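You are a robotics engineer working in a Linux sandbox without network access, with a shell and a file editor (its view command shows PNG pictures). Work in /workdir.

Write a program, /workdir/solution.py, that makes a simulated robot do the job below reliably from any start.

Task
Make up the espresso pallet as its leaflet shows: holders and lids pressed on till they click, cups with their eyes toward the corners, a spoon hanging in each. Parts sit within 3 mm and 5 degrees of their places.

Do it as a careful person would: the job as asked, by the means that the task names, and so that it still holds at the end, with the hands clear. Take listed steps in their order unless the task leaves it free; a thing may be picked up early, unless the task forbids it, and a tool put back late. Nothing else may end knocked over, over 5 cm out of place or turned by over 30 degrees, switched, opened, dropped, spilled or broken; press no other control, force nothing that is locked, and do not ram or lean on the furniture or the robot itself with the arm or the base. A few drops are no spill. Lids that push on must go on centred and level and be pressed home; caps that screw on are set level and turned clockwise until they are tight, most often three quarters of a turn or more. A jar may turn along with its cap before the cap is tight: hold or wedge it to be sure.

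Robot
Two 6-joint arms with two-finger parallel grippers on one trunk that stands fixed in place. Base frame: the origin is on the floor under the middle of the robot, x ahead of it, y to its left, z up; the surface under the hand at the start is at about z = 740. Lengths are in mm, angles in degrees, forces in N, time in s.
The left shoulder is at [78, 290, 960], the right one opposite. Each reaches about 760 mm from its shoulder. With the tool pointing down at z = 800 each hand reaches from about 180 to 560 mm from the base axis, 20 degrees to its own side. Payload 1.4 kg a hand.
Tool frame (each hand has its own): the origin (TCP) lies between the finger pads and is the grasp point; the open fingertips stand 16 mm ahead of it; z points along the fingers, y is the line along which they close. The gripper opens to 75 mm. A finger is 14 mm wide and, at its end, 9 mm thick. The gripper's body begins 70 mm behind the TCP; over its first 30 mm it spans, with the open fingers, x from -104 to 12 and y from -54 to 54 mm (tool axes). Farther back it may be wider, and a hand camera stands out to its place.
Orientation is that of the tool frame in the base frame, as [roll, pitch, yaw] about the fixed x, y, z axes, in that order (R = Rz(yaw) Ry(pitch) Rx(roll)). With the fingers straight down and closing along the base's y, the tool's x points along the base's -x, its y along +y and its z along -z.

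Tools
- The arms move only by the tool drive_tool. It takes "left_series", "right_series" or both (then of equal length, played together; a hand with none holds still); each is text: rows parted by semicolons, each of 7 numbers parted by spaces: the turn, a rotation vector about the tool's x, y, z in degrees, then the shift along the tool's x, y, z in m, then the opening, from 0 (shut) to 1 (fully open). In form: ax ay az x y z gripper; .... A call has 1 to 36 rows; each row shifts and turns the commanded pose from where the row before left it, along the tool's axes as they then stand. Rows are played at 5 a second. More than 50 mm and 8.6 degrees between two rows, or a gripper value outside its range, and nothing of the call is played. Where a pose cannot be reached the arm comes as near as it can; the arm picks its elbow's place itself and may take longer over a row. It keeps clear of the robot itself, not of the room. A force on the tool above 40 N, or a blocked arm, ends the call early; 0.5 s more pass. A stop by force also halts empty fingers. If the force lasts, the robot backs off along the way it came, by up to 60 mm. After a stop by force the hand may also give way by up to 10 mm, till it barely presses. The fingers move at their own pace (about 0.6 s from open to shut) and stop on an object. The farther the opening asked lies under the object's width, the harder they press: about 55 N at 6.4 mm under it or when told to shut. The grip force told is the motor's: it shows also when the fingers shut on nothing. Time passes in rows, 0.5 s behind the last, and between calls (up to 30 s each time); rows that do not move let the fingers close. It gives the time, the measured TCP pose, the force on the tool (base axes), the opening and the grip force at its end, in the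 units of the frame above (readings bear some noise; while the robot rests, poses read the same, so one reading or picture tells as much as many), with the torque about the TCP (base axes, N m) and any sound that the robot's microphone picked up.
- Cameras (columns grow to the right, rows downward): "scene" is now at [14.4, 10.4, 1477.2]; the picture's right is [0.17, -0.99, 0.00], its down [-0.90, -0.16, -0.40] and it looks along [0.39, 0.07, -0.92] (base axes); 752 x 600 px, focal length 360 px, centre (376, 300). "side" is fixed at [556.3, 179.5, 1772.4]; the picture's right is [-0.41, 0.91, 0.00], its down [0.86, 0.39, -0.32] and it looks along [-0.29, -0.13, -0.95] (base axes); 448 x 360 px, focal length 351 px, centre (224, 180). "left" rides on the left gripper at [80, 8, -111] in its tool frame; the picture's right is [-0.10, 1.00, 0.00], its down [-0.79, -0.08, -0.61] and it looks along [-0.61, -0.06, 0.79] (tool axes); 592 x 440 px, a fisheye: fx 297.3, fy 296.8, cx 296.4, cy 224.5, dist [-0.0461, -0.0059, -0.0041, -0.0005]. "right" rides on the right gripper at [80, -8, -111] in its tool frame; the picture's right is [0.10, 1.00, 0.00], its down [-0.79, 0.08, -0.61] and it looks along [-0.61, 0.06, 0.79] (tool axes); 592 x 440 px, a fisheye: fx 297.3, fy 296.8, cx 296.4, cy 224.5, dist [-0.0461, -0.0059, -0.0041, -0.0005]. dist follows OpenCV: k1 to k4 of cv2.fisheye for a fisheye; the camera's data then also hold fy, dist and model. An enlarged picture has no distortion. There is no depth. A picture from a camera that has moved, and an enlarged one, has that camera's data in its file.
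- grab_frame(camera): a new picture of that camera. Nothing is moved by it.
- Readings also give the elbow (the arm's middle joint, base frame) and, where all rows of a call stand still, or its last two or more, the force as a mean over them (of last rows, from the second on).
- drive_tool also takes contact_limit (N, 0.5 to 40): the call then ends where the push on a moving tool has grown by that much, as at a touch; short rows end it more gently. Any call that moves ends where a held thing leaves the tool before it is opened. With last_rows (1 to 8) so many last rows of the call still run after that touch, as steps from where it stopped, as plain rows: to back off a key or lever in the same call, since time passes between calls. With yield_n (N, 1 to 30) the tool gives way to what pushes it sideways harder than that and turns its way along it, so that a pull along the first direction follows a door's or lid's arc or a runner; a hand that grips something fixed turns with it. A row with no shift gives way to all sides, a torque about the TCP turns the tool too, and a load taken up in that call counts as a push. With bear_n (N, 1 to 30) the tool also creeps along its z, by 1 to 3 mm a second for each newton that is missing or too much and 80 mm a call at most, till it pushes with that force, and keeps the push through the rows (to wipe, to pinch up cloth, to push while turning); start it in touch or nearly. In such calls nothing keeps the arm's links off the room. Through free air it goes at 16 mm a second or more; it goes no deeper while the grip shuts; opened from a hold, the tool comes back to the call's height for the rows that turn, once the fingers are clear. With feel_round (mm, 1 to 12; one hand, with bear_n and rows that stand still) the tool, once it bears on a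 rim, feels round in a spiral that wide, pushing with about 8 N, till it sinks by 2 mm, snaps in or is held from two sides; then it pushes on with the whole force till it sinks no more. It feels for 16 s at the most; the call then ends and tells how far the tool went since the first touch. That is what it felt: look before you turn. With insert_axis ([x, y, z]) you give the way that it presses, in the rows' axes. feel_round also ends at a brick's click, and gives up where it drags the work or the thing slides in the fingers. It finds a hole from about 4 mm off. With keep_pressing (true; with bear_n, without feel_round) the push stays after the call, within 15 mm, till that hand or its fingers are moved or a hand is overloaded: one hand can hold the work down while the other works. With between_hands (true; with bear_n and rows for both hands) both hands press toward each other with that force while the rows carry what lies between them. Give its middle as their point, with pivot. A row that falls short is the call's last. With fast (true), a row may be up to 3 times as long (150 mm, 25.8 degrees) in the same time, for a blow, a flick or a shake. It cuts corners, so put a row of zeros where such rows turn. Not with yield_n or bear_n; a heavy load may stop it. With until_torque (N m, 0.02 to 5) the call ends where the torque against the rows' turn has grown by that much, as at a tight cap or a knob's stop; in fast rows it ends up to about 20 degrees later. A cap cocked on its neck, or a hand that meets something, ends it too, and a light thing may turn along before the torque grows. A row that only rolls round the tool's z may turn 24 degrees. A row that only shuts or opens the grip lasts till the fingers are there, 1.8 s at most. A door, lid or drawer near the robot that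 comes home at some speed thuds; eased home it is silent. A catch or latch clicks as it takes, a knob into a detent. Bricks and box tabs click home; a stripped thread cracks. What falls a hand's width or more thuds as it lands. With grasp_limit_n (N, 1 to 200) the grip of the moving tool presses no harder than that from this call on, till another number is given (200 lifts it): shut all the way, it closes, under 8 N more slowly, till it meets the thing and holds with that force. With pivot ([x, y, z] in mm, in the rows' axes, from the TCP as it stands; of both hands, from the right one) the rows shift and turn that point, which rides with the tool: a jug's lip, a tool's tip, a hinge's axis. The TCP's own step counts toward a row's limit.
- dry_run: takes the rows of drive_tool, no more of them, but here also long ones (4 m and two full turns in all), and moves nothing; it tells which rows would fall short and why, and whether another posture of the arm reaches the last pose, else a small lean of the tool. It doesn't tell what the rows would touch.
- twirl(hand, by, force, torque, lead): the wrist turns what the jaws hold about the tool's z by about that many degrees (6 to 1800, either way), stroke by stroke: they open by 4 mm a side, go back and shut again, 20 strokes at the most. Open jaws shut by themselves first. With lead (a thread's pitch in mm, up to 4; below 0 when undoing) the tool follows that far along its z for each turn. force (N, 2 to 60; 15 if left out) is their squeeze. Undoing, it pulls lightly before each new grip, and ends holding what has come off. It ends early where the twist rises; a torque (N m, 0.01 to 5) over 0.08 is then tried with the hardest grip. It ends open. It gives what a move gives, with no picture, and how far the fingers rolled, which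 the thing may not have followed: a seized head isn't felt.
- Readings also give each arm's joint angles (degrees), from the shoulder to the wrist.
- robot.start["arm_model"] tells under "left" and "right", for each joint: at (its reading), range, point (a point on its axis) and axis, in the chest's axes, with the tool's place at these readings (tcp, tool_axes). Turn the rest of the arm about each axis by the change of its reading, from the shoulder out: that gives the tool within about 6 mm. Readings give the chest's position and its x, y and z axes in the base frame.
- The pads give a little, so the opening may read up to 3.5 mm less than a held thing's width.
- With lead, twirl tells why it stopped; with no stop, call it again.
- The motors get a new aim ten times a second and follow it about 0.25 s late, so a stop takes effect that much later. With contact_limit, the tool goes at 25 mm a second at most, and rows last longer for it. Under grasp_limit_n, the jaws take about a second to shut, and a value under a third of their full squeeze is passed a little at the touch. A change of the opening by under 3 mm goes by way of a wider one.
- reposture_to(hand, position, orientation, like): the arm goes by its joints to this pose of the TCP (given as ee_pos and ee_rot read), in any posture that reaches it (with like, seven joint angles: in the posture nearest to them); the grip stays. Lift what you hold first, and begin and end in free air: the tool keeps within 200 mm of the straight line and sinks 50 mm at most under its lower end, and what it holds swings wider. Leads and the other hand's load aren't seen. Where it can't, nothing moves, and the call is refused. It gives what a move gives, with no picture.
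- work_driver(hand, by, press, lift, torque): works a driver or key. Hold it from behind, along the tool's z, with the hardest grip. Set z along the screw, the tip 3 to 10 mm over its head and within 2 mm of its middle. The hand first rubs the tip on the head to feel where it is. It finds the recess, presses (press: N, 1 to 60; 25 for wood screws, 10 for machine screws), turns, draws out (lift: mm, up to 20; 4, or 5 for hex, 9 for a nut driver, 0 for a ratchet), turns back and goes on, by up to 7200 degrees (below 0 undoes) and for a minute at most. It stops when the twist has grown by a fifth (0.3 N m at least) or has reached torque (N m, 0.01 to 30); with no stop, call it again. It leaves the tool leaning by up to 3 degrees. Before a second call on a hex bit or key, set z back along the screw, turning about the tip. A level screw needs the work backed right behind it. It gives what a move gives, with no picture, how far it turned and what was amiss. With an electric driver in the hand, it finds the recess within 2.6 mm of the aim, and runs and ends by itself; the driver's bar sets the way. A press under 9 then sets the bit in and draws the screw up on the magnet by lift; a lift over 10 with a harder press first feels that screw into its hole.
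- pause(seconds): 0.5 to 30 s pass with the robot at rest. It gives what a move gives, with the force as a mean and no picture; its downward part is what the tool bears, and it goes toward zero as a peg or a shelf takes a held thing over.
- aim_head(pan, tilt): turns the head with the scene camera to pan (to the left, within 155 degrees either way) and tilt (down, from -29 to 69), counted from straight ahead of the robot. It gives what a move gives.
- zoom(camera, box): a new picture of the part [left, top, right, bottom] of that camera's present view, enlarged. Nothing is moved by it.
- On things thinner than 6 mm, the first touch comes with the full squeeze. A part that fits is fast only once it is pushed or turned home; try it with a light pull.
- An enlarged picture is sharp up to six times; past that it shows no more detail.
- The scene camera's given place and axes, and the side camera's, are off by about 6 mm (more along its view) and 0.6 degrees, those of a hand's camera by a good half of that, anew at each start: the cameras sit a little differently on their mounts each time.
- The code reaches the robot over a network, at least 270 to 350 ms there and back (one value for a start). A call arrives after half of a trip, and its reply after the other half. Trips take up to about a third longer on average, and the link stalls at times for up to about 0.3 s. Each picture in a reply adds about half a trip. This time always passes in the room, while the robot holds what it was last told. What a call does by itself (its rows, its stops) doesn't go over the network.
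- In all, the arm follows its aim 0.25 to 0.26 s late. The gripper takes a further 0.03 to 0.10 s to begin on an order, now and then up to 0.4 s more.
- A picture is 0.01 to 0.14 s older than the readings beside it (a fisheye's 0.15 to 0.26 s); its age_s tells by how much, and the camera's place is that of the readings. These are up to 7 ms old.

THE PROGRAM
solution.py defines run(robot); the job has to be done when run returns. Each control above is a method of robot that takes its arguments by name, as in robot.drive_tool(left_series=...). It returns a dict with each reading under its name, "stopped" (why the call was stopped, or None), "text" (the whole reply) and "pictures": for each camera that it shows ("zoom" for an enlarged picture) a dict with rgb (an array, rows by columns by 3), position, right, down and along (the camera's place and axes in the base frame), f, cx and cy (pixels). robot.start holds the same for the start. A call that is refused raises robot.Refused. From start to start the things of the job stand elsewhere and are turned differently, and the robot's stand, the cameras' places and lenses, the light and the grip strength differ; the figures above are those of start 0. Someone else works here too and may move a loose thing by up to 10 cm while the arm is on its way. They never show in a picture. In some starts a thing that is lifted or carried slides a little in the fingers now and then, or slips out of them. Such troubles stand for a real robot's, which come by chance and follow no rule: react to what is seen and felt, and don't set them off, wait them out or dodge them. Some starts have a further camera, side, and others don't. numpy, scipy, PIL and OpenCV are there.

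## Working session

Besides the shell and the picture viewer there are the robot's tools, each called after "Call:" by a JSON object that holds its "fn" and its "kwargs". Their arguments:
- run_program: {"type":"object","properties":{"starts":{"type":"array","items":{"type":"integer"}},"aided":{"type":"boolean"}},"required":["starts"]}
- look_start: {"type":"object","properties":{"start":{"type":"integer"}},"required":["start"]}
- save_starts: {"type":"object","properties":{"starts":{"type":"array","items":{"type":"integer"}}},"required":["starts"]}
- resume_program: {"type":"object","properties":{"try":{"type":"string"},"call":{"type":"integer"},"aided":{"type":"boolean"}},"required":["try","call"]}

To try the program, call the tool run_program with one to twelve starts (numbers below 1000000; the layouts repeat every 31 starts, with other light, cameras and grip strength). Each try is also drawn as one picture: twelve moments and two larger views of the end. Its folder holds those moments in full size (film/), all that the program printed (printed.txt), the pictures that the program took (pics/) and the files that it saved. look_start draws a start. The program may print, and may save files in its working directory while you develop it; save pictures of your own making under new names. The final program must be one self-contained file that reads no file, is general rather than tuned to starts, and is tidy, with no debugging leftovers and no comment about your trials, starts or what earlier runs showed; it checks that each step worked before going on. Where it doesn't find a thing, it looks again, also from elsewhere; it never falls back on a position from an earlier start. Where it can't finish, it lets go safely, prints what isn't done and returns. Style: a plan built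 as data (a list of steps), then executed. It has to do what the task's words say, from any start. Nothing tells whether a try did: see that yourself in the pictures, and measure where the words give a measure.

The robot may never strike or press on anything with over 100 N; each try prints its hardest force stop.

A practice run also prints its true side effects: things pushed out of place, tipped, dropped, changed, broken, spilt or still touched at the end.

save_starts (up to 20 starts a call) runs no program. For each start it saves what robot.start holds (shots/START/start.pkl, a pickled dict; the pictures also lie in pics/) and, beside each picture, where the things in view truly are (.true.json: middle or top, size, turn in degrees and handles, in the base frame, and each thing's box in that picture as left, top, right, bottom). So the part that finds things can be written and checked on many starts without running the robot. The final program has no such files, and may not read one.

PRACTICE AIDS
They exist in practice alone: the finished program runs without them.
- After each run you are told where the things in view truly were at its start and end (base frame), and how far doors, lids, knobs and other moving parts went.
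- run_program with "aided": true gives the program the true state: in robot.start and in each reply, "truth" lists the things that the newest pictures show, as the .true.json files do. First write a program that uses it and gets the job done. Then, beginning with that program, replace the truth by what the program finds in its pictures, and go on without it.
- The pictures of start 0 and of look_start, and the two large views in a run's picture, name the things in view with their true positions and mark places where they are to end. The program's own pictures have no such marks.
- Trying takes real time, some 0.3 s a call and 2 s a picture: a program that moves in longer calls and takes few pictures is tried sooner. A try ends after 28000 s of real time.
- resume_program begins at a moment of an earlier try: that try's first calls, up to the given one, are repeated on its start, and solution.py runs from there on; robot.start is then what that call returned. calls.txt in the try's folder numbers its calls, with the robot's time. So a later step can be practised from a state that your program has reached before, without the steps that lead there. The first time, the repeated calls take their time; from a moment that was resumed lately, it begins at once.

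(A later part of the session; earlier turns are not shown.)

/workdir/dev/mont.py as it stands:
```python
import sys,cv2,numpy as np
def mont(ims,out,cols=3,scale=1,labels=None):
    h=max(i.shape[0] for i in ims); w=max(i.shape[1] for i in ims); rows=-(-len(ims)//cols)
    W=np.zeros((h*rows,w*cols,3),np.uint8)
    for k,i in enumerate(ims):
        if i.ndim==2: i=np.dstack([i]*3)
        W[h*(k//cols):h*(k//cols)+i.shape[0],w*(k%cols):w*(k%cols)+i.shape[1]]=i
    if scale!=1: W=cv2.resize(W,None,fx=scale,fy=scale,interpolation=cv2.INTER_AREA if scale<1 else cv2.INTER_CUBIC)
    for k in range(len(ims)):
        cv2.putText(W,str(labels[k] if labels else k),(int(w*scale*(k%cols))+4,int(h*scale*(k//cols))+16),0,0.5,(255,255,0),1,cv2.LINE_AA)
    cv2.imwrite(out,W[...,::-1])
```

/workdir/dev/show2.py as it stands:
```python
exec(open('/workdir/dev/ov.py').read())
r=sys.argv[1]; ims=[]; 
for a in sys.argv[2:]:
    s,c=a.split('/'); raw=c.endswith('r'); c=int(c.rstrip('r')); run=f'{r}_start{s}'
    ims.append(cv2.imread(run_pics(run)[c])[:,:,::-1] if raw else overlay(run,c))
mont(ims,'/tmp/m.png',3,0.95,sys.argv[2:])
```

```bash
cd /workdir; awk -F'[][]' '$2>=670 && $2<=762' runs/022_start65/log.txt | cut -c1-210; cat runs/022_start65/printed.txt | tail -30; ls runs/022_start65
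```

```text
[670] refit plate True [302.6 104.8 768.9] y-0.3 t0.9 d[-0.4 0.3 0.1 0.1] 0.77/450 0.76/445 0.79/690
[671] refit cup True [258.8 59.6 774.9] y-136.1 t0.7 d[0.2 -0.4 0.1 -1.4] 0.82/109 0.82/53 0.84/245
[672] refit spoon True [231.3 31.7 851.9] y38.8 t5.1 d[-1. -1.3 -0.3 -5.1] 0.62/59 0.74/64 0.93/80
[672] sight_spoon True lean [4.5 1.1] tool [18.4 21.4 68.8] w 25.2 0.0 truth [([244.0, 40.0, 823.0], -141.0, 4)] [([266.0, 61.0, 811.0], -136.0, 0)] 
[672] survey >>>> spoon [-1.7 -0.3 -0.3 1.3 -4.5 -5. ] az50 fast False truth [([244.0, 40.0, 823.0], -141.0, 4)] [-90.0] 0.93/80
[672] choose ==== move left spoon [230.7 32.7] h0 p-0 -> [373.1 174.9 849.4] H-0 base cup drop 8 cost 8.0 t1200.7 cpu229 
[675] refit plate True [303.2 99.5 767.2] y-0.8 t0.7 d[0.6 -5.2 0.2 -0.6] 0.89/459 0.90/462 0.80/766
[676] refit cup True [258.7 54.9 774.2] y-136.9 t0.6 d[-0.2 -0. 0.1 -0.3] 0.82/83 0.76/37 0.64/177
[677] refit spoon True [231.1 28.8 851.7] y38.1 t4.2 d[-0.1 0.1 0. 0.1] 1.00/68 1.00/68
[680] refit plate True [302.8 98.8 767.2] y-0.9 t0.7 d[-0.4 -0.7 0.1 -0.1] 0.86/404 0.79/671
[681] refit cup True [258. 54.3 774.4] y-137.0 t0.6 d[-0.2 0. 0.1 -0.1] 0.64/37 0.90/45 0.67/155
[682] refit spoon True [230.6 28.4 851.7] y38.0 t4.1 d[0.2 0.2 -0.2 -0. ] 0.96/70 0.93/68
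[685]  drive {'grasp_limit_n': 12} F [-0.7, 1.3, 4.3] z 860.4 w 18.0  
[687] stays cup True 0.91/72
[688] sight_load spoon w18.0 t26.2 d[-4.8 -0.1 -0.6 -0.3 -26.4 0.2] SLID 0.42/30 0.47/41 0.65/35 0.63/34
[690] refit plate True [300.7 99.9 769.5] y-0.5 t1.0 d[-2.1 1. 2.3 0.4] 0.94/307 0.95/308 0.75/370
[691] refit cup True [345.4 143.3 773.7] y45.2 t0.9 d[-0. -0. 0.2 -0. ] 0.96/85 0.24/11 0.65/129
[692] sight_load spoon w17.9 t0.6 d[-0.1 -0. -0.1 -0. 0.1 -0. ] 0.70/31 0.45/19 0.69/29 0.61/33
[695] refit plate True [301.1 100.7 769.1] y-0.3 t1.0 d[0.5 0.9 -0.4 0.2] 0.77/253 0.66/319
[696] refit cup True [342. 141.6 773.7] y45.4 t1.0 d[-3.7 -2.7 0.4 -0. ] 0.97/84 0.17/3 0.49/102
[697] sight_load spoon w17.9 t3.1 d[-0.5 -0.1 -0.9 0.2 -4.3 0.1] SLID 0.66/31 0.59/32 0.47/28 0.70/33
[700] refit plate True [301.7 100.7 769.6] y-0.3 t1.0 d[0.6 -0. 0.5 0.1] 0.95/338 0.80/445
[701] refit cup True [342.5 141.6 774.3] y45.5 t1.0 d[0. 0. 0.1 -0. ] 0.90/73 0.58/15 0.60/105
[702] sight_load spoon w17.9 t2.6 d[-0.1 -0.1 0. -0.4 1. -0.2] 0.63/29 0.67/32 0.29/7 0.67/32
[704] refit plate True [301.4 100.4 770.5] y-0.5 t2.2 d[-0.4 -0.3 0.9 -0.2] 0.76/255 0.63/334
[705] refit cup True [342.5 141.3 774.2] y45.3 t2.2 d[0.1 0.1 0.1 -0. ] 0.88/72 0.63/19 0.59/103
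[706] sight_load spoon w17.9 t1.6 d[0. 0. 0. -0. 0.1 -0. ] 0.64/30 0.26/6 0.71/35 0.77/37
[707] line_up n18 0 [-0.1 -0. 60.6 -0.1 -0. 0.2] 
[711] lower [-0.9 0.7 53.3 -0.1 0.1 0.2] 
[712] strays 6.5 0.92/81
[712] seat spoon False n5 
[714] refit plate True [301.5 100.4 771.9] y-0.5 t3.4 d[0.1 -0. 1.3 -0. ] 0.72/246 0.71/245 0.60/324
[715] refit cup True [342.7 141.2 774.5] y45.3 t3.3 d[0. -0.1 0.1 -0. ] 0.89/73 0.34/13 0.59/109
[716] sight_load spoon w17.9 t22.3 d[6.6 0.3 9.6 -0.5 20.6 -0.6] SLID 0.55/26 0.36/8 0.68/30 0.66/29
[718] refit plate True [302.1 100.2 770.7] y-0.7 t2.8 d[0.6 -0.2 -1.2 -0.2] 0.74/204 0.62/286
[719] refit cup True [343. 140.8 773.9] y45.2 t2.7 d[-0.5 -0.1 -0.1 0.2] 0.97/90 0.89/41 0.69/163
[720] sight_load spoon w17.9 t25.3 d[-3. 0.1 -3. -2.2 22. -1.1] SLID 0.80/60 0.77/49 0.61/43 0.85/63
[722]  drive  F [5.4, -0.6, 6.7] z 925.7 w 18.1  
[723] refit plate True [302.5 99.7 769.7] y-0.9 t2.9 d[0.4 -0.4 -1. -0.2] 0.67/163 0.58/226
[724] refit cup True [343.7 140.4 773. ] y45.0 t2.7 d[0.2 0.3 -0. -0. ] 0.94/88 0.55/18 0.65/142
[725] sight_load spoon w18.1 t7.8 d[0.9 -0.2 0.2 -0.9 6.2 -0.2] SLID 0.70/63 0.78/72 0.74/69 0.79/71
[728] refit plate True [302.6 99. 768.7] y-0.4 t2.7 d[0.1 -0.7 -1. 0.5] 0.68/176 0.60/246
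[729] refit cup True [343.7 140.1 772.6] y45.5 t2.2 d[0.3 0.1 -0. 0. ] 0.95/98 0.28/8 0.65/141
[730] sight_load spoon w17.7 t17.2 d[-1.4 -0.2 -3.4 -2.1 15.8 -0.6] SLID 0.81/75 0.80/77 0.76/80 0.83/78
[731] settle n1 miss [2.1 1.8 -0.7 0.6 -0.3 0.5] 
[732] line_up n19 0 [-3.6 -2.7 59. -0.4 0.6 -0. ] 
[733]  drive  F [-4.9, 3.8, -2.1] z 908.9 w 0.2 row 1 the held thing left the tool; the commanded pose is now the measured one ['heard: thud']
[733] lower [-7.2 0.6 54.2 0.2 1.4 -0.2] 
[733] seat spoon EXC n1 
[733] !! Trouble with the spoon at corner 1: the spoon has left the fingers.
[740] refit plate True [305.2 99.9 767.3] y-0.9 t0.5 d[2.6 0.9 0.3 -0.5] 0.70/372 0.71/375 0.63/497
[741] refit cup True [260.1 55.7 774.2] y-146.0 t0.3 d[-0.2 0.3 0.2 -8.9] 0.83/111 0.99/76 0.93/273
[742] refit spoon False [229.1 35.2 851.6] y34.0 t0.3 d[0. 0. 0. 0.] 0.43/40 0.44/43 0.38/32
[742] sight_spoon False lean [0. -0.] tool [22.3 -12.6 67.4] w 9.8 0.0 truth [] [([264.0, 62.0, 811.0], -145.0, 0)] 
[746] refit plate True [303.1 105.6 768.9] y-0.3 t0.6 d[-2. 5.7 1.6 0.6] 0.77/436 0.76/434 0.81/694
[747] refit cup True [258.7 60.5 775.2] y-145.0 t0.9 d[0.1 -0.3 0. 0.4] 0.85/107 0.88/56 0.93/270
[748] refit spoon False [228.4 38.1 852.3] y35.0 t0.9 d[0. 0. 0. 0.] 0.40/38 0.34/35 0.38/35
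[748] sight_spoon False lean [0. -0.] tool [19.6 31.2 67.3] w 25.2 0.1 truth [] [([264.0, 62.0, 811.0], -145.0, 0)] 
[751] refit plate True [304.5 104.7 769.1] y-0.9 t0.3 d[1.4 -0.9 0.3 -0.6] 0.76/518 0.76/520 0.78/944
[752] refit cup True [259.3 60.1 775.5] y-145.4 t0.6 d[-0.3 -0. 0.1 0.2] 0.87/104 0.94/58 0.88/248
[753] refit spoon False [228.4 38.2 852.6] y34.6 t0.6 d[0. 0. 0. -0.] 0.35/29 0.38/34 0.36/30
[753] sight_spoon False lean [-0. -0.] tool [30.5 13.1 66.8] w 25.2 0.1 truth [] [([264.0, 62.0, 811.0], -145.0, 0)] 
[753] survey >>>> spoon EXC [-191.3 -38.2 662.6 0. 0. -145.4] az-169 fast False truth [] [-90.0] 0.36/30
[757] refit plate True [304.9 99.9 764.3] y-0.2 t1.0 d[0.4 -4.8 -4.8 0.7] 0.51/308 0.54/327 0.46/401
[758] refit cup True [351. 142.3 770.2] y50.8 t1.1 d[5.4 1.2 -0.8 5.1] 0.51/66 0.74/72 0.53/158
[759] refit spoon True [374. 169.8 848.2] y50.0 t4.0 d[0.7 -0.3 -0.2 -0.8] 0.36/42 0.55/56 0.54/55
[759] sight_spoon True lean [0.6 -4.3] tool [23.2 21.8 73.7] w 9.8 0.1 truth [] [([365.0, 159.0, 811.0], 50.0, 0)] 
[759] survey >>>> spoon [0.2 -0.7 -0.2 4.3 0.6 -0.9] az41 fast False truth [] [-90.0] 0.54/55
[759] #### checkpoint 16 the spoon at corner 3
[760]  dry every row is in reach
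[760] choose ==== move left spoon [520.2 -40.4] h0 p31 -> [236.8 171. 849.4] H-180 base cup drop 15 cost 8.8 t1363.3 cpu257 
[302] Trouble with the lid at corner 4: the lid is not where it was.
[733] Trouble with the spoon at corner 1: the spoon has left the fingers.
[817] Trouble with the spoon at corner 3: the left arm was stopped: out of reach.
[1150] Trouble with the spoon at corner 1: the spoon is not to be seen.
[1227] trouble the spoon is not to be seen
[1230] The pallet is made up.
calls.txt
ck1054.pkl
ck1057.pkl
ck1083.pkl
ck1105.pkl
ck1109.pkl
ck1133.pkl
ck1138.pkl
ck1142.pkl
ck1175.pkl
ck1178.pkl
ck1182.pkl
ck1186.pkl
ck1190.pkl
ck1194.pkl
ck1199.pkl
ck1203.pkl
ck122.pkl
ck161.pkl
ck188.pkl
ck214.pkl
ck239.pkl
ck270.pkl
ck296.pkl
ck342.pkl
ck385.pkl
ck419.pkl
ck456.pkl
ck48.pkl
ck575.pkl
ck759.pkl
ck825.pkl
ck86.pkl
ck897.pkl
ck901.pkl
ck969.pkl
ck994.pkl
film
film.png
log.txt
pics
printed.txt
seen.pkl
solution.py
```

```bash
cd /workdir; export OMP_NUM_THREADS=1; python3 dev/show2.py 022 67/667r 67/671r 67/672r 65/682r 65/687r 65/688r; cat dev/ov.py | head -60; sed -n '666,673p' runs/022_start67/calls.txt | cut -c1-900
```

```text
exec(open('/workdir/dev/lib.py').read())
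K={k.name:k for k in (HOLDER,CUP,LID,SPOON,RACK,PLATE,LEAFLET)}
@functools.cache
def run_pics(run):
    calls=[l.split() for l in open(f'/workdir/runs/{run}/calls.txt') if l.split() and l.split()[0].isdigit()]
    pc=[int(c[0]) for c in calls if c[3] in('zoom','grab_frame')]
    fs=sorted(glob.glob(f'/workdir/runs/{run}/pics/*.png'),key=lambda f:int(f.split('/')[-1].split('_')[0]))
    fs=[f for f in fs if not f.split('/')[-1].startswith('000')]
    return dict(zip(pc[::-1],fs[::-1]))
@functools.cache
def seen(run): return {s[0]:s for s in pickle.load(open(f'/workdir/runs/{run}/seen.pkl','rb'))}
def pic_of(run,call):
    s=seen(run)[call]; P=loadpic(run_pics(run)[call]); P.pose=s[3]@s[5]; return P,s
def overlay(run,call,up=1):
    P,s=pic_of(run,call); k=K[s[2].split()[-1]]; H=moved(hand_model(s[4]),s[3])
    m=k.whole
    if k is PLATE: m=[q for nm,p in s[8] if abs(apply(inv(s[7]),p[:3,3])[:2]).max()<90 for q in moved(K[nm].whole,inv(s[7])@p)]
    return draw(P,m,s[7],H,up)
def bundle(make,p0,views,fixed=(),doubt=(20,20,20,3,3,3),widths=(1.5,1.,.7,.5,.4),sig=1.5):
    names=[k for k in p0 if k not in fixed]; p=dict(p0); poses=[v[1] for v in views]
    mk=lambda p:[make(p,*v[2:]) for v in views] if len(views[0])>2 else [make(p)]*len(views)
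    dbs=doubt if np.ndim(doubt)==2 else [doubt]*len(views)
    for w in widths:
        ms=mk(p); E=[]
        for i,v in enumerate(views):
            P=v[0]; m=ms[i]; H_=getattr(P,'hid',()); poses[i]=P.fit(m,poses[i],dbs[i],H_,reach=w*2).pose
            o=P.outline(m,poses[i],H_); px,n=P.normals(poses[i],*o[:3]); s=P.scale_at(poses[i][:3,3]); g,c=P.edges(px,n,o[3],max(2,w*s)); k=c>.2
            E.append((px[k]+n[k]*g[k,None],n[k],c[k],px[k],s,o[0][k]))
        from scipy.spatial import cKDTree
        def resid(m,i,pose):
            P=views[i][0]; eye=apply(inv(pose),P.pose[:3,3]); A=[];N=[]
            for solid,at in m:
                if solid.cue:
                    st=solid.step; solid.step=.15; a,t=solid.outline(apply(inv(at),eye)); solid.step=st
                    a=apply(at,a); A.append(a); N.append(t@at[:3,:3].T)
            A=np.vstack(A);N=np.vstack(N); k=cKDTree(A).query(E[i][5])[1]
            px=P.project(apply(pose,A[k])); n=unit(P.project(apply(pose,A[k]+.2*N[k]))-px)[:,::-1]*[1,-1]; n*=np.sign(np.sum(n*E[i][1],1))[:,None]
            return np.sum((px-E[i][0])*n,1)*np.sqrt(E[i][2])/E[i][4]
        r0=[resid(ms[i],i,poses[i]) for i in range(len(views))]; off=np.r_[0,np.cumsum([len(r) for r in r0])]; r=np.concatenate(r0)
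        J=np.zeros((len(r),len(names)+6*len(views)))
        for j,k in enumerate(names):
            mm=mk({**p,k:p[k]+.05}); J[:,j]=((np.concatenate([resid(mm[i],i,poses[i]) for i in range(len(views))])-r)/.05).clip(-3,3)
        for i in range(len(views)):
            for j in range(6): J[off[i]:off[i+1],len(names)+6*i+j]=(resid(ms[i],i,poses[i]@from_twist(np.eye(6)[j]*.02))-r0[i])/.02
        x=np.zeros(J.shape[1]); pr=np.r_[[1/sig**2]*len(names),1/np.square(dbs).ravel()]; d0=np.r_[[p[k]-p0[k] for k in names],np.zeros(6*len(views))]
        for it in range(8):
            W=1/(1+((r+J@x)/(w/2.5))**2)**2/.15**2; H=J.T*W@J+np.diag(pr); x=np.linalg.solve(H,-J.T*W@r-pr*d0)
        for j,k in enumerate(names): p[k]+=x[j]
        for i in range(len(views)): poses[i]=poses[i]@from_twist(x[len(names)+6*i:][:6])
    sd=np.sqrt(np.diag(inv(H)))
    print(' '.join(f'{k}={p[k]:.2f}({sd[j]:.2f})' for j,k in enumerate(names)),'med res',np.median(abs(r+J@x)).round(3))
    return p,poses
def view(run,call,but=()):
    P,s=pic_of(run,call); P.hid=moved(hand_model(s[4]+2*(s[4]<60)),s[3]); return P,s[7]
def view_in(run,call):
    P,s=pic_of(run,call); P.hid=moved(hand_model(s[4]+2*(s[4]<60)),s[3])+[q for nm,p in s[8] if nm!='leaflet' and not(nm==s[2].split()[-1] and norm(p[:3,3]-s[7][:3,3])<12) for q in moved(K[nm].bulk,p)]+BOARD; return P,s[7]
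666 1234.8 s zoom
667 1235.6 s zoom
668 1237.4 s drive_tool
669 1239.0 s drive_tool
670 1241.8 s drive_tool
671 1242.1 s zoom
672 1242.8 s zoom
673 1244.7 s pause
```

View /tmp/m.png

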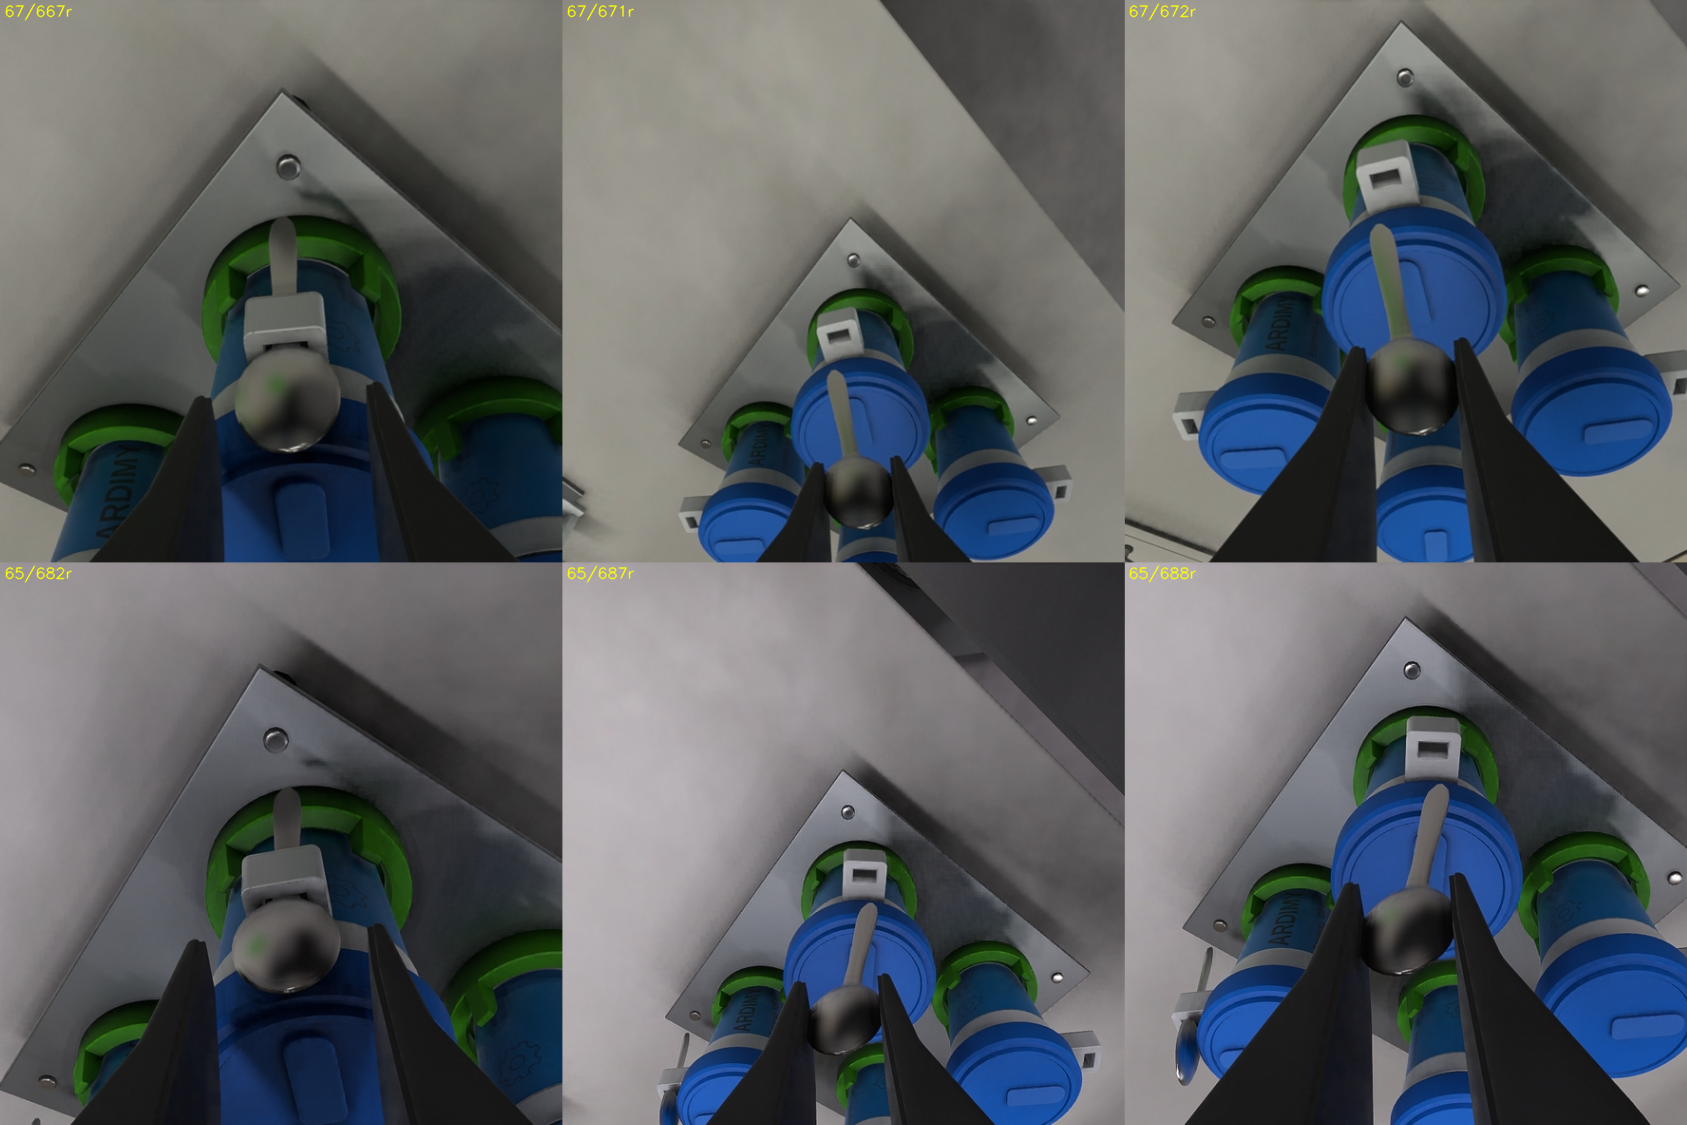

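```bash
cd /workdir; grep -H 'left the fingers\|does not lie\|not where it was\|has been moved' runs/0{1,2}*/printed.txt | cut -c6-140; echo; awk -F'[][]' '($2>=1176 && $2<=1247)' runs/022_start67/log.txt | grep -v 'refit plate' | cut -c1-170
```

```text
014_start3/printed.txt:[616] Trouble with the spoon at the fourth corner: the spoon does not lie in the fingers as it should.
014_start3/printed.txt:[871] Trouble with the spoon at the fourth corner: the spoon does not lie in the fingers as it should.
014_start3/printed.txt:[1148] Trouble with the spoon at the fourth corner: the spoon does not lie in the fingers as it should.
014_start3/printed.txt:[1772] Trouble with the spoon at the fourth corner: the spoon does not lie in the fingers as it should.
014_start9/printed.txt:[876] Trouble with the spoon at the second corner: the plate is not where it was.
014_start9/printed.txt:[1237] Trouble with the spoon at the second corner: the rack is not where it was.
014_start9/printed.txt:[1276] Trouble with the spoon at the second corner: the rack is not where it was.
014_start9/printed.txt:[1314] Trouble with the spoon at the second corner: the rack is not where it was.
017_start0/printed.txt:[233] Trouble with the cup at the first corner: the plate is not where it was.
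017_start0/printed.txt:[290] Trouble with the cup at the first corner: the plate is not where it was.
017_start1/printed.txt:[51] Trouble with the holder at the first corner: something has been moved.
017_start1/printed.txt:[726] Trouble with the spoon at the fourth corner: the plate is not where it was.
017_start1/printed.txt:[807] Trouble with the spoon at the fourth corner: the plate is not where it was.
017_start1/printed.txt:[821] Trouble with the spoon at the second corner: the plate is not where it was.
017_start1/printed.txt:[829] Trouble with the spoon at the second corner: the plate is not where it was.
017_start1/printed.txt:[837] Trouble with the spoon at the second corner: the plate is not where it was.
017_start4/printed.txt:[52] Trouble with the holder at the first corner: something has been moved.
017_start5/printed.txt:[56] Trouble with the holder at the first corner: something has been moved.
017_start5/printed.txt:[207] Trouble with the cup at the first corner: something has been moved.
017_start5/printed.txt:[283] Trouble with the cup at the third corner: something has been moved.
019_start2/printed.txt:[462] Trouble with the spoon at corner 2: the plate is not where it was.
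019_start2/printed.txt:[542] Trouble with the spoon at corner 2: the plate is not where it was.
019_start2/printed.txt:[650] Trouble with the spoon at corner 2: the plate is not where it was.
019_start31/printed.txt:[907] Trouble with the spoon at corner 1: the spoon has left the fingers.
019_start31/printed.txt:[977] Trouble with the spoon at corner 1: the plate is not where it was.
019_start36/printed.txt:[575] Trouble with the lid at corner 1: the plate is not where it was.
019_start36/printed.txt:[636] Trouble with the lid at corner 1: something has been moved.
020_start37/printed.txt:[653] trouble the spoon has left the fingers
020_start37/printed.txt:[993] trouble the spoon has left the fingers
020_start63/printed.txt:[193] Trouble with the lid at corner 4: the lid is not where it was.
020_start63/printed.txt:[826] trouble the spoon has left the fingers
020_start64/printed.txt:[935] trouble the spoon does not lie in the fingers as it should
021_start38/printed.txt:[948] trouble the rack is not where it was
021_start38/printed.txt:[1129] trouble the rack is not where it was
021_start40/printed.txt:[804] trouble the rack is not where it was
022_start65/printed.txt:[302] Trouble with the lid at corner 4: the lid is not where it was.
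022_start65/printed.txt:[733] Trouble with the spoon at corner 1: the spoon has left the fingers.
022_start67/printed.txt:[672] Trouble with the spoon at corner 3: the spoon does not lie in the fingers as it should.

[1176] choose ==== move left spoon [440.6 89.5] h-180 p8 -> [343.1 -6.8 849.5] H180 base cup drop 8 cost 8.4 t2135.8 cpu396 
[1181] refit cup True [443.4 53.5 771. ] y92.1 t0.7 d[-0.5 -0.1 0.4 -0.7] 0.60/78 0.90/66 0.76/222
[1182] refit spoon True [442.5 88.7 849.2] y91.0 t2.4 d[0. -0.1 0.2 0.4] 0.83/82 0.84/83
[1185] refit cup True [442.2 52.3 771.5] y91.3 t0.3 d[0.2 0.1 0.6 -0. ] 0.75/77 0.99/67 0.74/209
[1186] refit spoon True [441.6 87.8 849.7] y90.2 t2.5 d[0.3 0. 0.2 -0.1] 0.79/64 0.85/69
[1189] refit cup False [441.7 51.8 771.2] y91.3 t0.4 d[0. 0. 0. -0.] 0.49/24
[1190] refit spoon True [441.3 87.4 849.2] y90.3 t2.8 d[0.1 0.2 -0.1 0.1] 0.92/79 0.93/80
[1192] settle n2 miss [1.4 0.8 1. 0.3 -0.3 -0.1] 
[1193]  drive {'grasp_limit_n': 12} F [5.8, -3.0, 5.7] z 858.4 w 18.1  
[1195] stays cup True 0.93/87
[1196] sight_load spoon w17.9 t0.5 d[0.7 0.1 0.6 0.1 -0.2 -0. ] 0.55/45 0.51/48 0.41/30 0.46/44
[1199] refit cup True [380. -8.1 773.3] y-179.2 t0.9 d[-0.1 -0.6 0.1 -1.2] 0.92/84 0.91/96 0.80/185
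[1200] sight_load spoon w17.9 t0.4 d[-0. 0. 0. 0. 0. -0.] 0.47/42 0.53/52 0.49/35 0.35/33
[1204] refit cup True [380.8 -6.9 773.1] y-179.1 t0.9 d[-0. 0.1 0.1 0. ] 0.89/71 0.84/82 0.78/157
[1205] sight_load spoon w17.9 t1.0 d[-0. 0. -0. 0. 0. -0.] 0.45/43 0.48/30 0.47/46 0.32/30
[1206] line_up n9 0 [-0.2 0.1 60.8 0.1 0.1 0.2] 
[1212] lower [-0.3 0.5 52.4 0.2 -0. 0.1] 
[1213] strays 0.6 0.94/50
[1214] lower [0.3 0.6 50.8 0.2 -0. 0. ] 
[1215] strays 0.5 0.94/49
[1217] lower [-0.9 1.4 48.7 0.3 0.1 0.1] 
[1218] strays 0.4 0.96/50
[1219] lower [-0. 0.9 46.3 0.2 -0. 0. ] 
[1220] strays 1.2 0.93/52
[1222] lower [-0.1 1.4 43.7 0.2 -0. 0. ] 
[1223] strays 1.3 0.88/59
[1225] lower [-0.5 1.1 40.1 0.2 -0. 0. ] 
[1226] strays 1.5 0.93/64
[1227] lower [-0.2 1.2 38.7 0.2 0.1 0. ] 
[1228] strays 1.4 0.91/63
[1231] lower [-0.2 1.8 35.9 0.3 0.1 0. ] 
[1232] strays 1.8 0.92/61
[1233] seat spoon True n27 
[1238] refit cup True [380.8 -10.1 772.8] y168.0 t0.6 d[-0.3 0.2 0.2 -13. ] 0.56/74 0.80/65 0.65/193
[1239] refit spoon False [344.1 -1.8 849.9] y168.0 t0.6 d[0. 0. 0. 0.] 0.42/38 0.18/15 0.45/34
[1239] sight_spoon False lean [0. 0.] tool [22.1 -8.1 70.4] w 25.2 0.0 truth [] [([371.0, -2.0, 811.0], 168.0, 0)] 
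[1242] refit cup True [380.1 -8.9 773.8] y168.3 t0.7 d[-0. -0.2 0.1 0.1] 0.73/92 0.99/66 0.73/214
[1243] refit spoon False [343.4 -0.5 851. ] y168.3 t0.7 d[0. 0. 0. -0.] 0.40/35 0.29/24 0.40/34
[1243] sight_spoon False lean [0. -0.] tool [24.8 14.9 70.3] w 25.2 0.0 truth [] [([371.0, -2.0, 811.0], 168.0, 0)] 
[1246] refit cup True [380.8 -6.9 773.6] y168.6 t0.8 d[0. -0.3 0.2 0.8] 0.72/86 0.75/49 0.79/230
[1247] refit spoon False [343.9 1.3 850.7] y168.6 t0.8 d[0. 0. 0. 0.] 0.26/23 0.36/31 0.37/27
[1247] sight_spoon False lean [-0. 0.] tool [1.1 15.5 73.8] w 25.2 0.1 truth [] [([371.0, -2.0, 811.0], 168.0, 0)] 
[1247] survey >>>> spoon EXC [306.8 1.3 662.6 0. 0. 168.6] az57 fast False truth [] [-135.0] 0.37/27
[1247] inspect >>>> FAULT the spoon at corner 4 EXC 
[1247] !! Trouble with the spoon at corner 4: the spoon is not in its place.
```

```bash
cd /workdir; export OMP_NUM_THREADS=1; awk -F'[][]' '($2>=1503 && $2<=1590)' runs/022_start67/log.txt | grep -v 'refit plate' | cut -c1-170 | head -60; python3 dev/show2.py 022 67/1529r 67/1557r 67/1584r 67/1191r 67/1239r 65/759r
```

```text
[1503] refit cup True [443.1 -68.9 774.4] y-91.0 t0.6 d[-2. 0.4 1.7 -1.9] 0.84/114 0.90/62 0.89/261
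[1503] survey >>>> cup [-0.8 -0.5 2.5 0.2 -0.4 -0.8] az-107 fast False truth [([441.0, -73.0, 811.0], -90.0, 0)] [-135.0] 0.89/261
[1503] #### checkpoint 31 the spoon at corner 2
[1503] choose ==== move right spoon [544.4 -4.4] h0 p38 -> [442.5 -106. 849.4] H-180 base cup drop 15 cost 10.1 t2678.9 cpu491 
[1509] refit cup True [502.3 -6.3 773.1] y-9.6 t0.9 d[0.1 -0.7 0.2 -12.7] 0.75/109 0.57/42 0.68/202
[1510] refit spoon False [539.3 -13.2 850.5] y-8.5 t1.5 d[0. 0. 0. 0.] 0.34/43
[1510] refit spoon True [538.7 -12.8 853. ] y-8.2 t1.3 d[0.6 0.6 2.3 1.5] 0.49/60 0.63/78 0.64/81
[1510] choose ==== move right spoon [539.5 -12.1] h0 p38 -> [437.7 -104.4 849.4] H-180 base cup drop 15 cost 9.7 t2694.3 cpu495 
[1515] refit cup True [503.7 -5.4 774. ] y-6.7 t1.4 d[-0.3 -0.6 0. 2.5] 0.83/108 0.58/37 0.68/195
[1516] refit spoon True [538.2 -10. 854.5] y-5.1 t1.5 d[-1.3 0.2 0.2 0.1] 0.69/83 0.70/84
[1519] refit cup True [506.1 -4.8 774.9] y-6.9 t1.3 d[-0. -0.3 0.1 0. ] 0.90/115 0.00/0 0.81/148
[1520] refit spoon False [540.4 -8.1 855.5] y-5.3 t1.1 d[0. 0. 0. -0.] 0.06/2
[1520] refit spoon True [540.2 -7.2 852.6] y-7.4 t7.4 d[-1.1 1.8 -0.4 -0.2] 0.45/14 0.52/16 0.63/19
[1524] refit cup True [506. -4.2 774.4] y-6.4 t1.5 d[-0.4 -0.1 0. 0. ] 0.88/115 0.00/0 0.81/141
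[1525] refit spoon True [539.3 -6.2 851.4] y-7.0 t7.4 d[-0.4 -0. -0.9 -0. ] 0.77/20 0.73/19
[1527]  drive {'grasp_limit_n': 12} F [2.6, 0.9, 0.2] z 854.2 w 17.4  
[1529] stays cup False 0.13/18
[1530]  drive {'contact_limit': 20} F [1.9, 1.9, 1.8] z 857.7 w 17.4  
[1532] !! Trouble with the spoon at corner 2: the spoon does not come out of the cup.
[1536] choose ==== move left spoon [543.2 -8.3] h0 p31 -> [345. 3.2 850.5] H180 base cup drop 15 cost 13.3 t2748.6 cpu503 
[1541] refit cup True [503.7 -8. 772.6] y-5.8 t0.6 d[-0.1 -0.3 -0. 0. ] 0.64/92 0.53/38 0.56/163
[1542] refit spoon False [540.2 -11. 850.2] y-5.8 t0.6 d[0. 0. 0. -0.] 0.33/42
[1542] refit spoon True [540.5 -10.8 848.8] y-2.3 t2.6 d[0.3 0.3 -1.4 3.5] 0.57/72 0.90/112 0.91/115
[1546] refit cup True [503. -11.3 772.9] y-6.2 t0.3 d[-2.2 -1.7 -0.9 0. ] 0.59/79 0.00/0 0.49/96
[1547] refit spoon False [540.2 -14.6 849. ] y-2.7 t2.9 d[0. 0. 0. 0.] 0.20/7
[1547] refit spoon True [541.2 -10.1 852.2] y-5.1 t10.2 d[1.3 4.8 1.8 0.8] 0.43/16 0.38/14 0.49/18
[1548] settle n1 miss [-0.5 0.2 -2.6 0.2 0.1 0.1] 
[1551] refit cup True [503.5 -9.9 773.1] y-5.7 t0.4 d[-0.1 -0.1 0.2 0. ] 0.67/83 0.00/0 0.58/101
[1552] refit spoon False [541.5 -8.2 852.5] y-4.6 t10.4 d[0. 0. 0. 0.] 0.52/14
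[1552] refit spoon True [540.7 -8. 850.9] y-4.7 t9.8 d[0.4 5. 0.2 0.7] 0.63/19 0.68/19 0.68/19
[1555]  drive {'grasp_limit_n': 12} F [-4.9, 3.0, 0.2] z 860.3 w 17.0  
[1557] stays cup False 0.15/20
[1558]  drive {'contact_limit': 20} F [0.3, -0.1, 1.0] z 861.2 w 17.0  
[1560] !! Trouble with the spoon at corner 2: the spoon does not come out of the cup.
[1564] choose ==== None 
[1564] choose ==== move right spoon [441. 87.6] h-180 p31 -> [444.3 -106.5 849.4] H-180 base cup drop 15 cost 12.4 t2806.2 cpu512 
[1567] refit cup True [444.3 54.2 776.6] y91.4 t0.8 d[-0.1 -0.3 0.1 -0.8] 0.78/113 0.78/50 0.80/244
[1568] refit spoon True [442.2 90.9 854.4] y-90.0 t1.5 d[0.2 0.3 -0.1 -0.7] 0.61/68 0.74/84
[1572] refit cup True [441.1 54.6 774.9] y91.0 t0.9 d[0. 0.1 -0.1 0. ] 0.84/107 0.00/0 0.80/151
[1573] refit spoon False [440.5 90.5 853.1] y-90.3 t0.5 d[0. 0. 0. -0.] 0.38/13
[1573] refit spoon True [440.7 89.5 852.6] y-87.5 t7.4 d[0.1 -0.9 -0.2 1.2] 1.00/31 0.88/28 1.00/31
[1578] refit cup True [441.4 55.5 773.8] y90.5 t1.1 d[0.2 0. 0.2 -0. ] 0.79/100 0.00/0 0.71/124
[1579] refit spoon True [441.2 90.2 851.6] y-88.0 t7.5 d[-0.1 0. -0.1 0. ] 0.97/28 0.97/28
[1582]  drive {'grasp_limit_n': 12} F [1.7, 1.8, 1.1] z 857.0 w 18.6  
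[1584] stays cup False 0.08/10
[1585]  drive {'contact_limit': 20} F [0.4, 0.3, 1.4] z 859.7 w 18.6  
[1587] !! Trouble with the spoon at corner 2: the spoon does not come out of the cup.Traceback (most recent call last):
  File "/workdir/dev/show2.py", line 5, in <module>
    ims.append(cv2.imread(run_pics(run)[c])[:,:,::-1] if raw else overlay(run,c))
                          ~~~~~~~~~~~~~^^^
KeyError: 1191
```

```bash
cd /workdir; export OMP_NUM_THREADS=1; python3 dev/show2.py 022 67/1529r 67/1557r 67/1584r 67/1579 67/1196r 67/1228r 67/1232r 67/1239r 65/759
```

```text
(no output)
```

View /tmp/m.png

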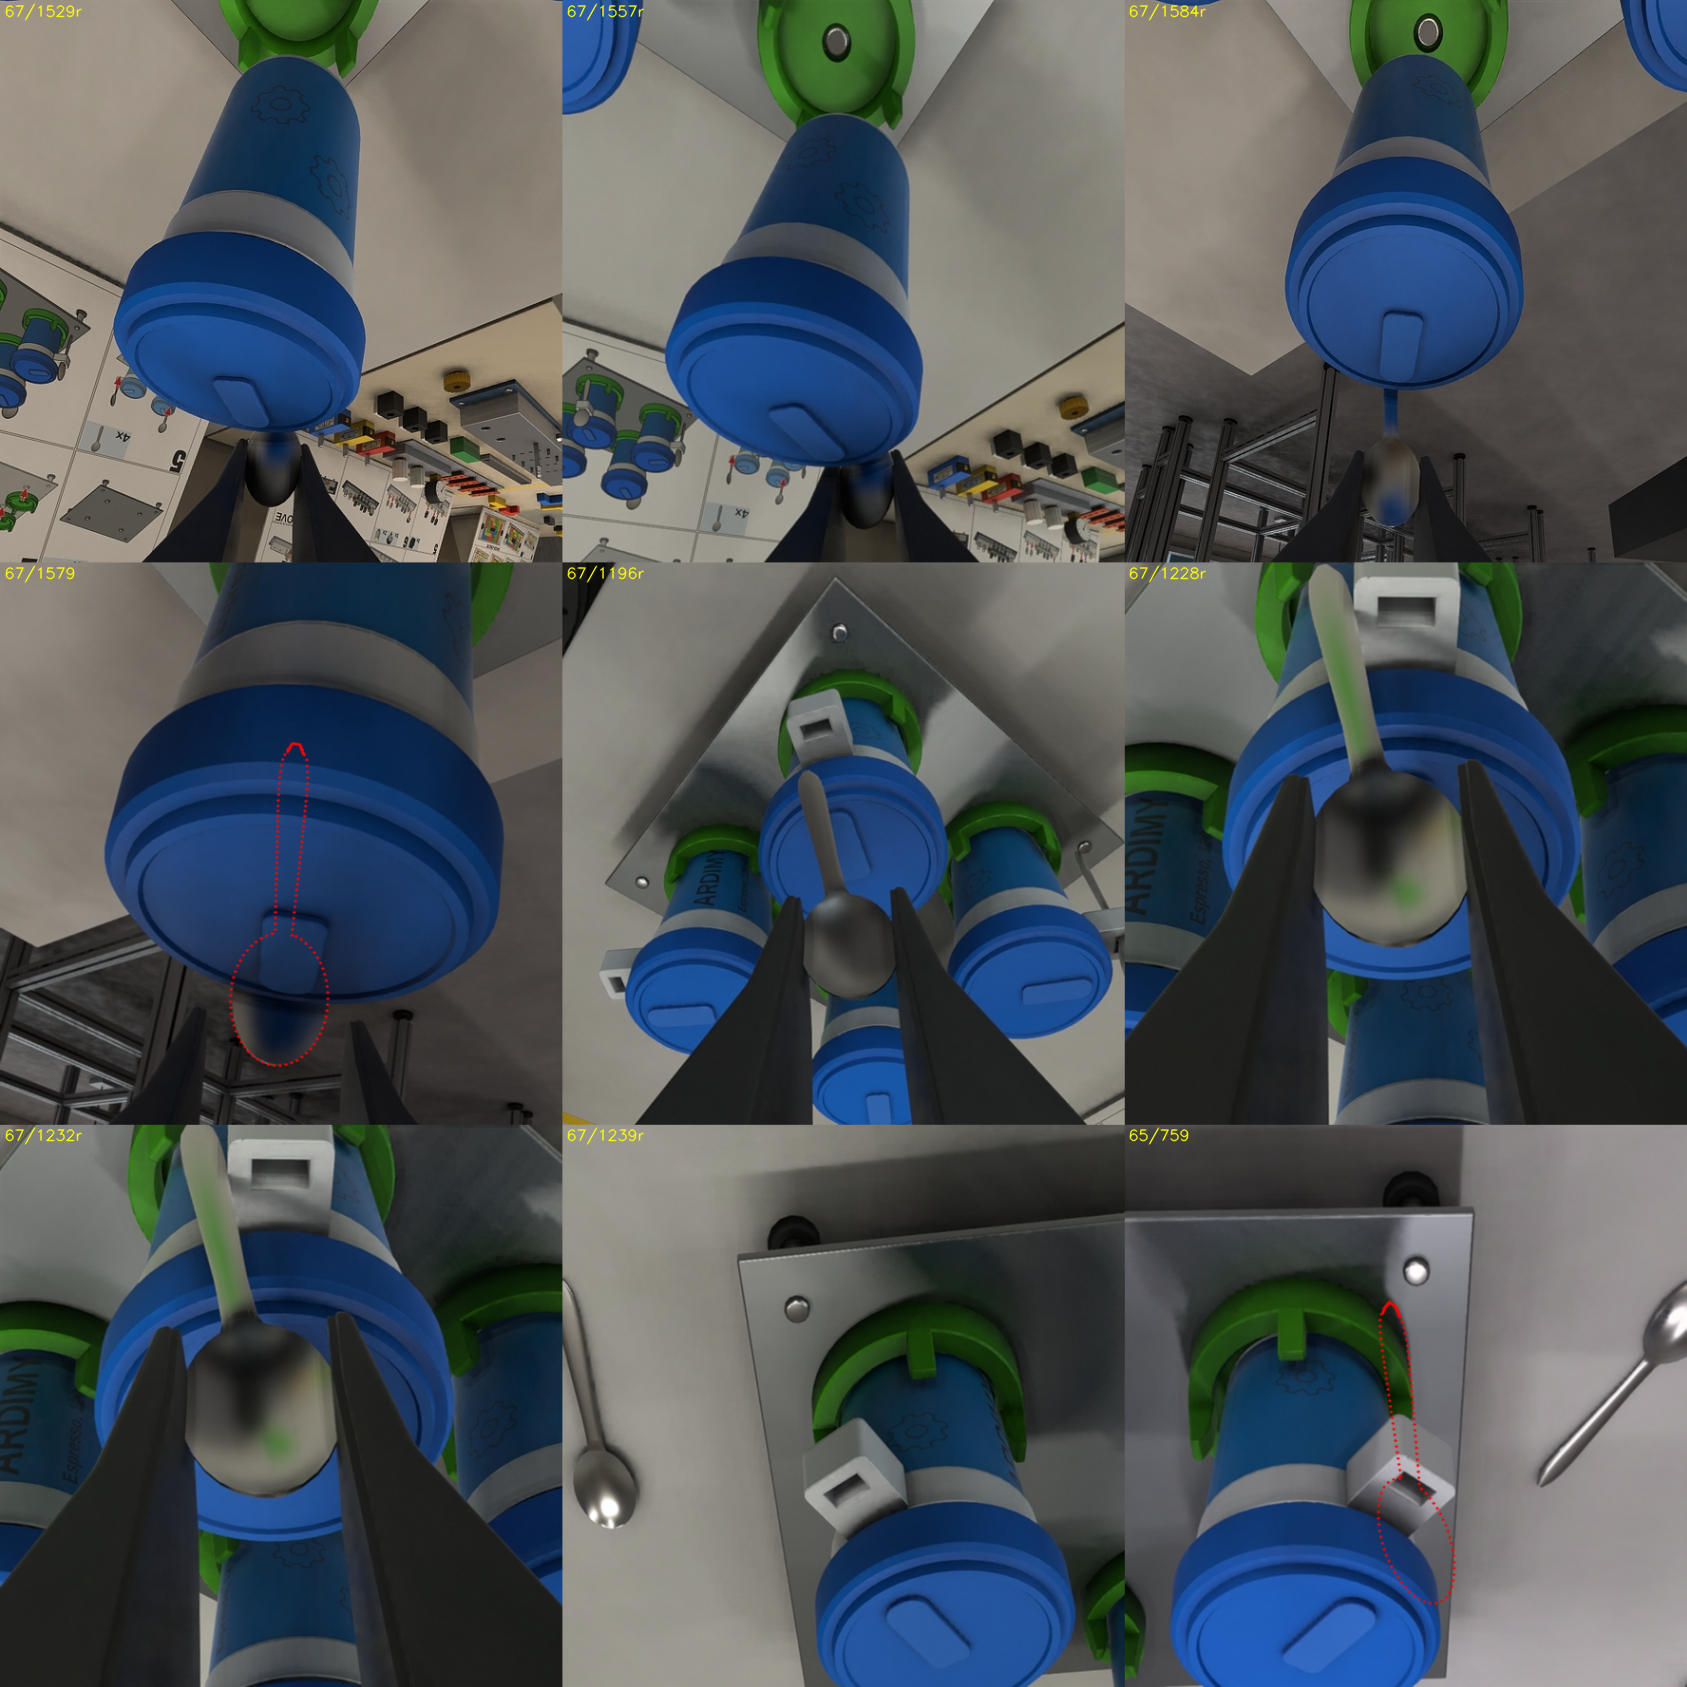

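```bash
cd /workdir; cat dev/lib.py | head -60; cat dev/ed.py; cp -r src /tmp/src_v8; ls dev; du -sh runs; df -h /workdir | tail -1
```

```text
import sys,pickle,glob,json,time; sys.path.insert(0,'/workdir/dev')
from mont import mont
for _f in sorted(glob.glob('/workdir/src/[a-z]_*.py')): exec(compile(open(_f).read(),_f,'exec'))
np.set_printoptions(precision=2,suppress=True,linewidth=170)
def draw(P,model,pose,hiders=(),up=1,im=None,col=(255,0,0),rad=14):
    if im is None: im=cv2.resize(P.image.clip(0,255).astype(np.uint8),None,fx=up,fy=up,interpolation=cv2.INTER_CUBIC)
    pts=P.outline(model,pose,hiders)[0]
    for q in P.project(apply(pose,pts)): cv2.circle(im,tuple(int(round(((v+.5)*up-.5)*16)) for v in q),rad,col,-1,cv2.LINE_AA,4)
    return im
def crop(P,im,X,size,up=1,out=440,flip=True):
    c=(P.project(np.array(X,float))+.5)*up; w=size*P.scale_at(np.array(X,float))*up/2
    M=np.array([[out/2/w,0,out/2-c[0]*out/2/w],[0,out/2/w,out/2-c[1]*out/2/w]]); im=cv2.warpAffine(im,M,(out,out),flags=cv2.INTER_LINEAR)
    return im[::-1,::-1] if flip else im
class Fake:
    def __init__(s,n): s.start=pickle.load(open(f'/workdir/shots/{n}/start.pkl','rb'))
def truth(n):
    seen={}
    for f in glob.glob(f'/workdir/shots/{n}/pics/*.true.json'):
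        for t in json.load(open(f))['things']: seen[(t['name'],tuple(t['centre']))]=t
    return list(seen.values())
def loadpic(f):
    p=json.load(open(f.replace('.png','.json'))); p['rgb']=cv2.imread(f)[...,::-1].copy(); return Picture(p)
class Mosaic:
    def __init__(s,n):
        s.start=pickle.load(open(f'/workdir/shots/{n}/start.pkl','rb')); s.S=json.load(open(f'/workdir/mosaic/{n}.json')); s.M=cv2.imread(f'/workdir/mosaic/{n}.jpg')[...,::-1].copy(); s.im=cv2.imread(f'/workdir/mosaic/{n}_scene.png')[...,::-1].copy(); s.calls=0
    def grab_frame(s,camera): s.calls+=1; return {'pictures':{'scene':dict(s.S,rgb=s.im)}}
    def zoom(s,camera,box):
        s.calls+=1; l,t,r,b=box; k=min(752/(r-l),600/(b-t)); cx=376+k*(s.S['cx']-(l+r)/2); cy=300+k*(s.S['cy']-(t+b)/2); q=k/6
        A=np.array([[q,0,cx-.5-q*(6*s.S['cx']-.5)],[0,q,cy-.5-q*(6*s.S['cy']-.5)]])
        M=s.M if q>0.7 else cv2.GaussianBlur(s.M,(0,0),0.35/q)
        return {'pictures':{'zoom':dict(s.S,f=s.S['f']*k,cx=cx,cy=cy,rgb=cv2.warpAffine(M,A,(752,600)))}}
import re
def sub(f,a,b,n=1):
    p='/workdir/'+(f if '/' in f else 'src/'+f+('' if f.endswith('.py') else '.py')); s=open(p).read()
    assert s.count(a)>=1, (f,a[:60])
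    assert n!=1 or s.count(a)==1,(f,'many',a[:60])
    open(p,'w').write(s.replace(a,b))
def cut(f,start,end,new):
    p='/workdir/'+(f if '/' in f else 'src/'+f+('' if f.endswith('.py') else '.py')); s=open(p).read()
    i=s.index(start); j=s.index(end,i+1) if end else len(s)
    open(p,'w').write(s[:i]+new+s[j:])
an1.py
an2.py
body.py
build.py
cam0.py
cam1.py
cup.pkl
e1.py
e2.py
e3.py
e4.py
e5.py
e6.py
e7.py
e_common.py
ed.py
exp_spoon.py
holder.pkl
hooks.py
kin0.py
lf.py
lib.py
lid.pkl
mont.py
mv0.py
ov.py
pl1.py
sh1.py
sh2.py
sh3.py
shape.py
show.py
show2.py
slots
sm.sh
sv1.py
sv2.py
t_eye.py
t_lean.py
t_lean2.py
t_mock.py
t_plan.py
t_sp.py
x1.py
x2.py
x3.py
3.5G	runs
/dev/vda        252G  5.2G   77G   7% /
```

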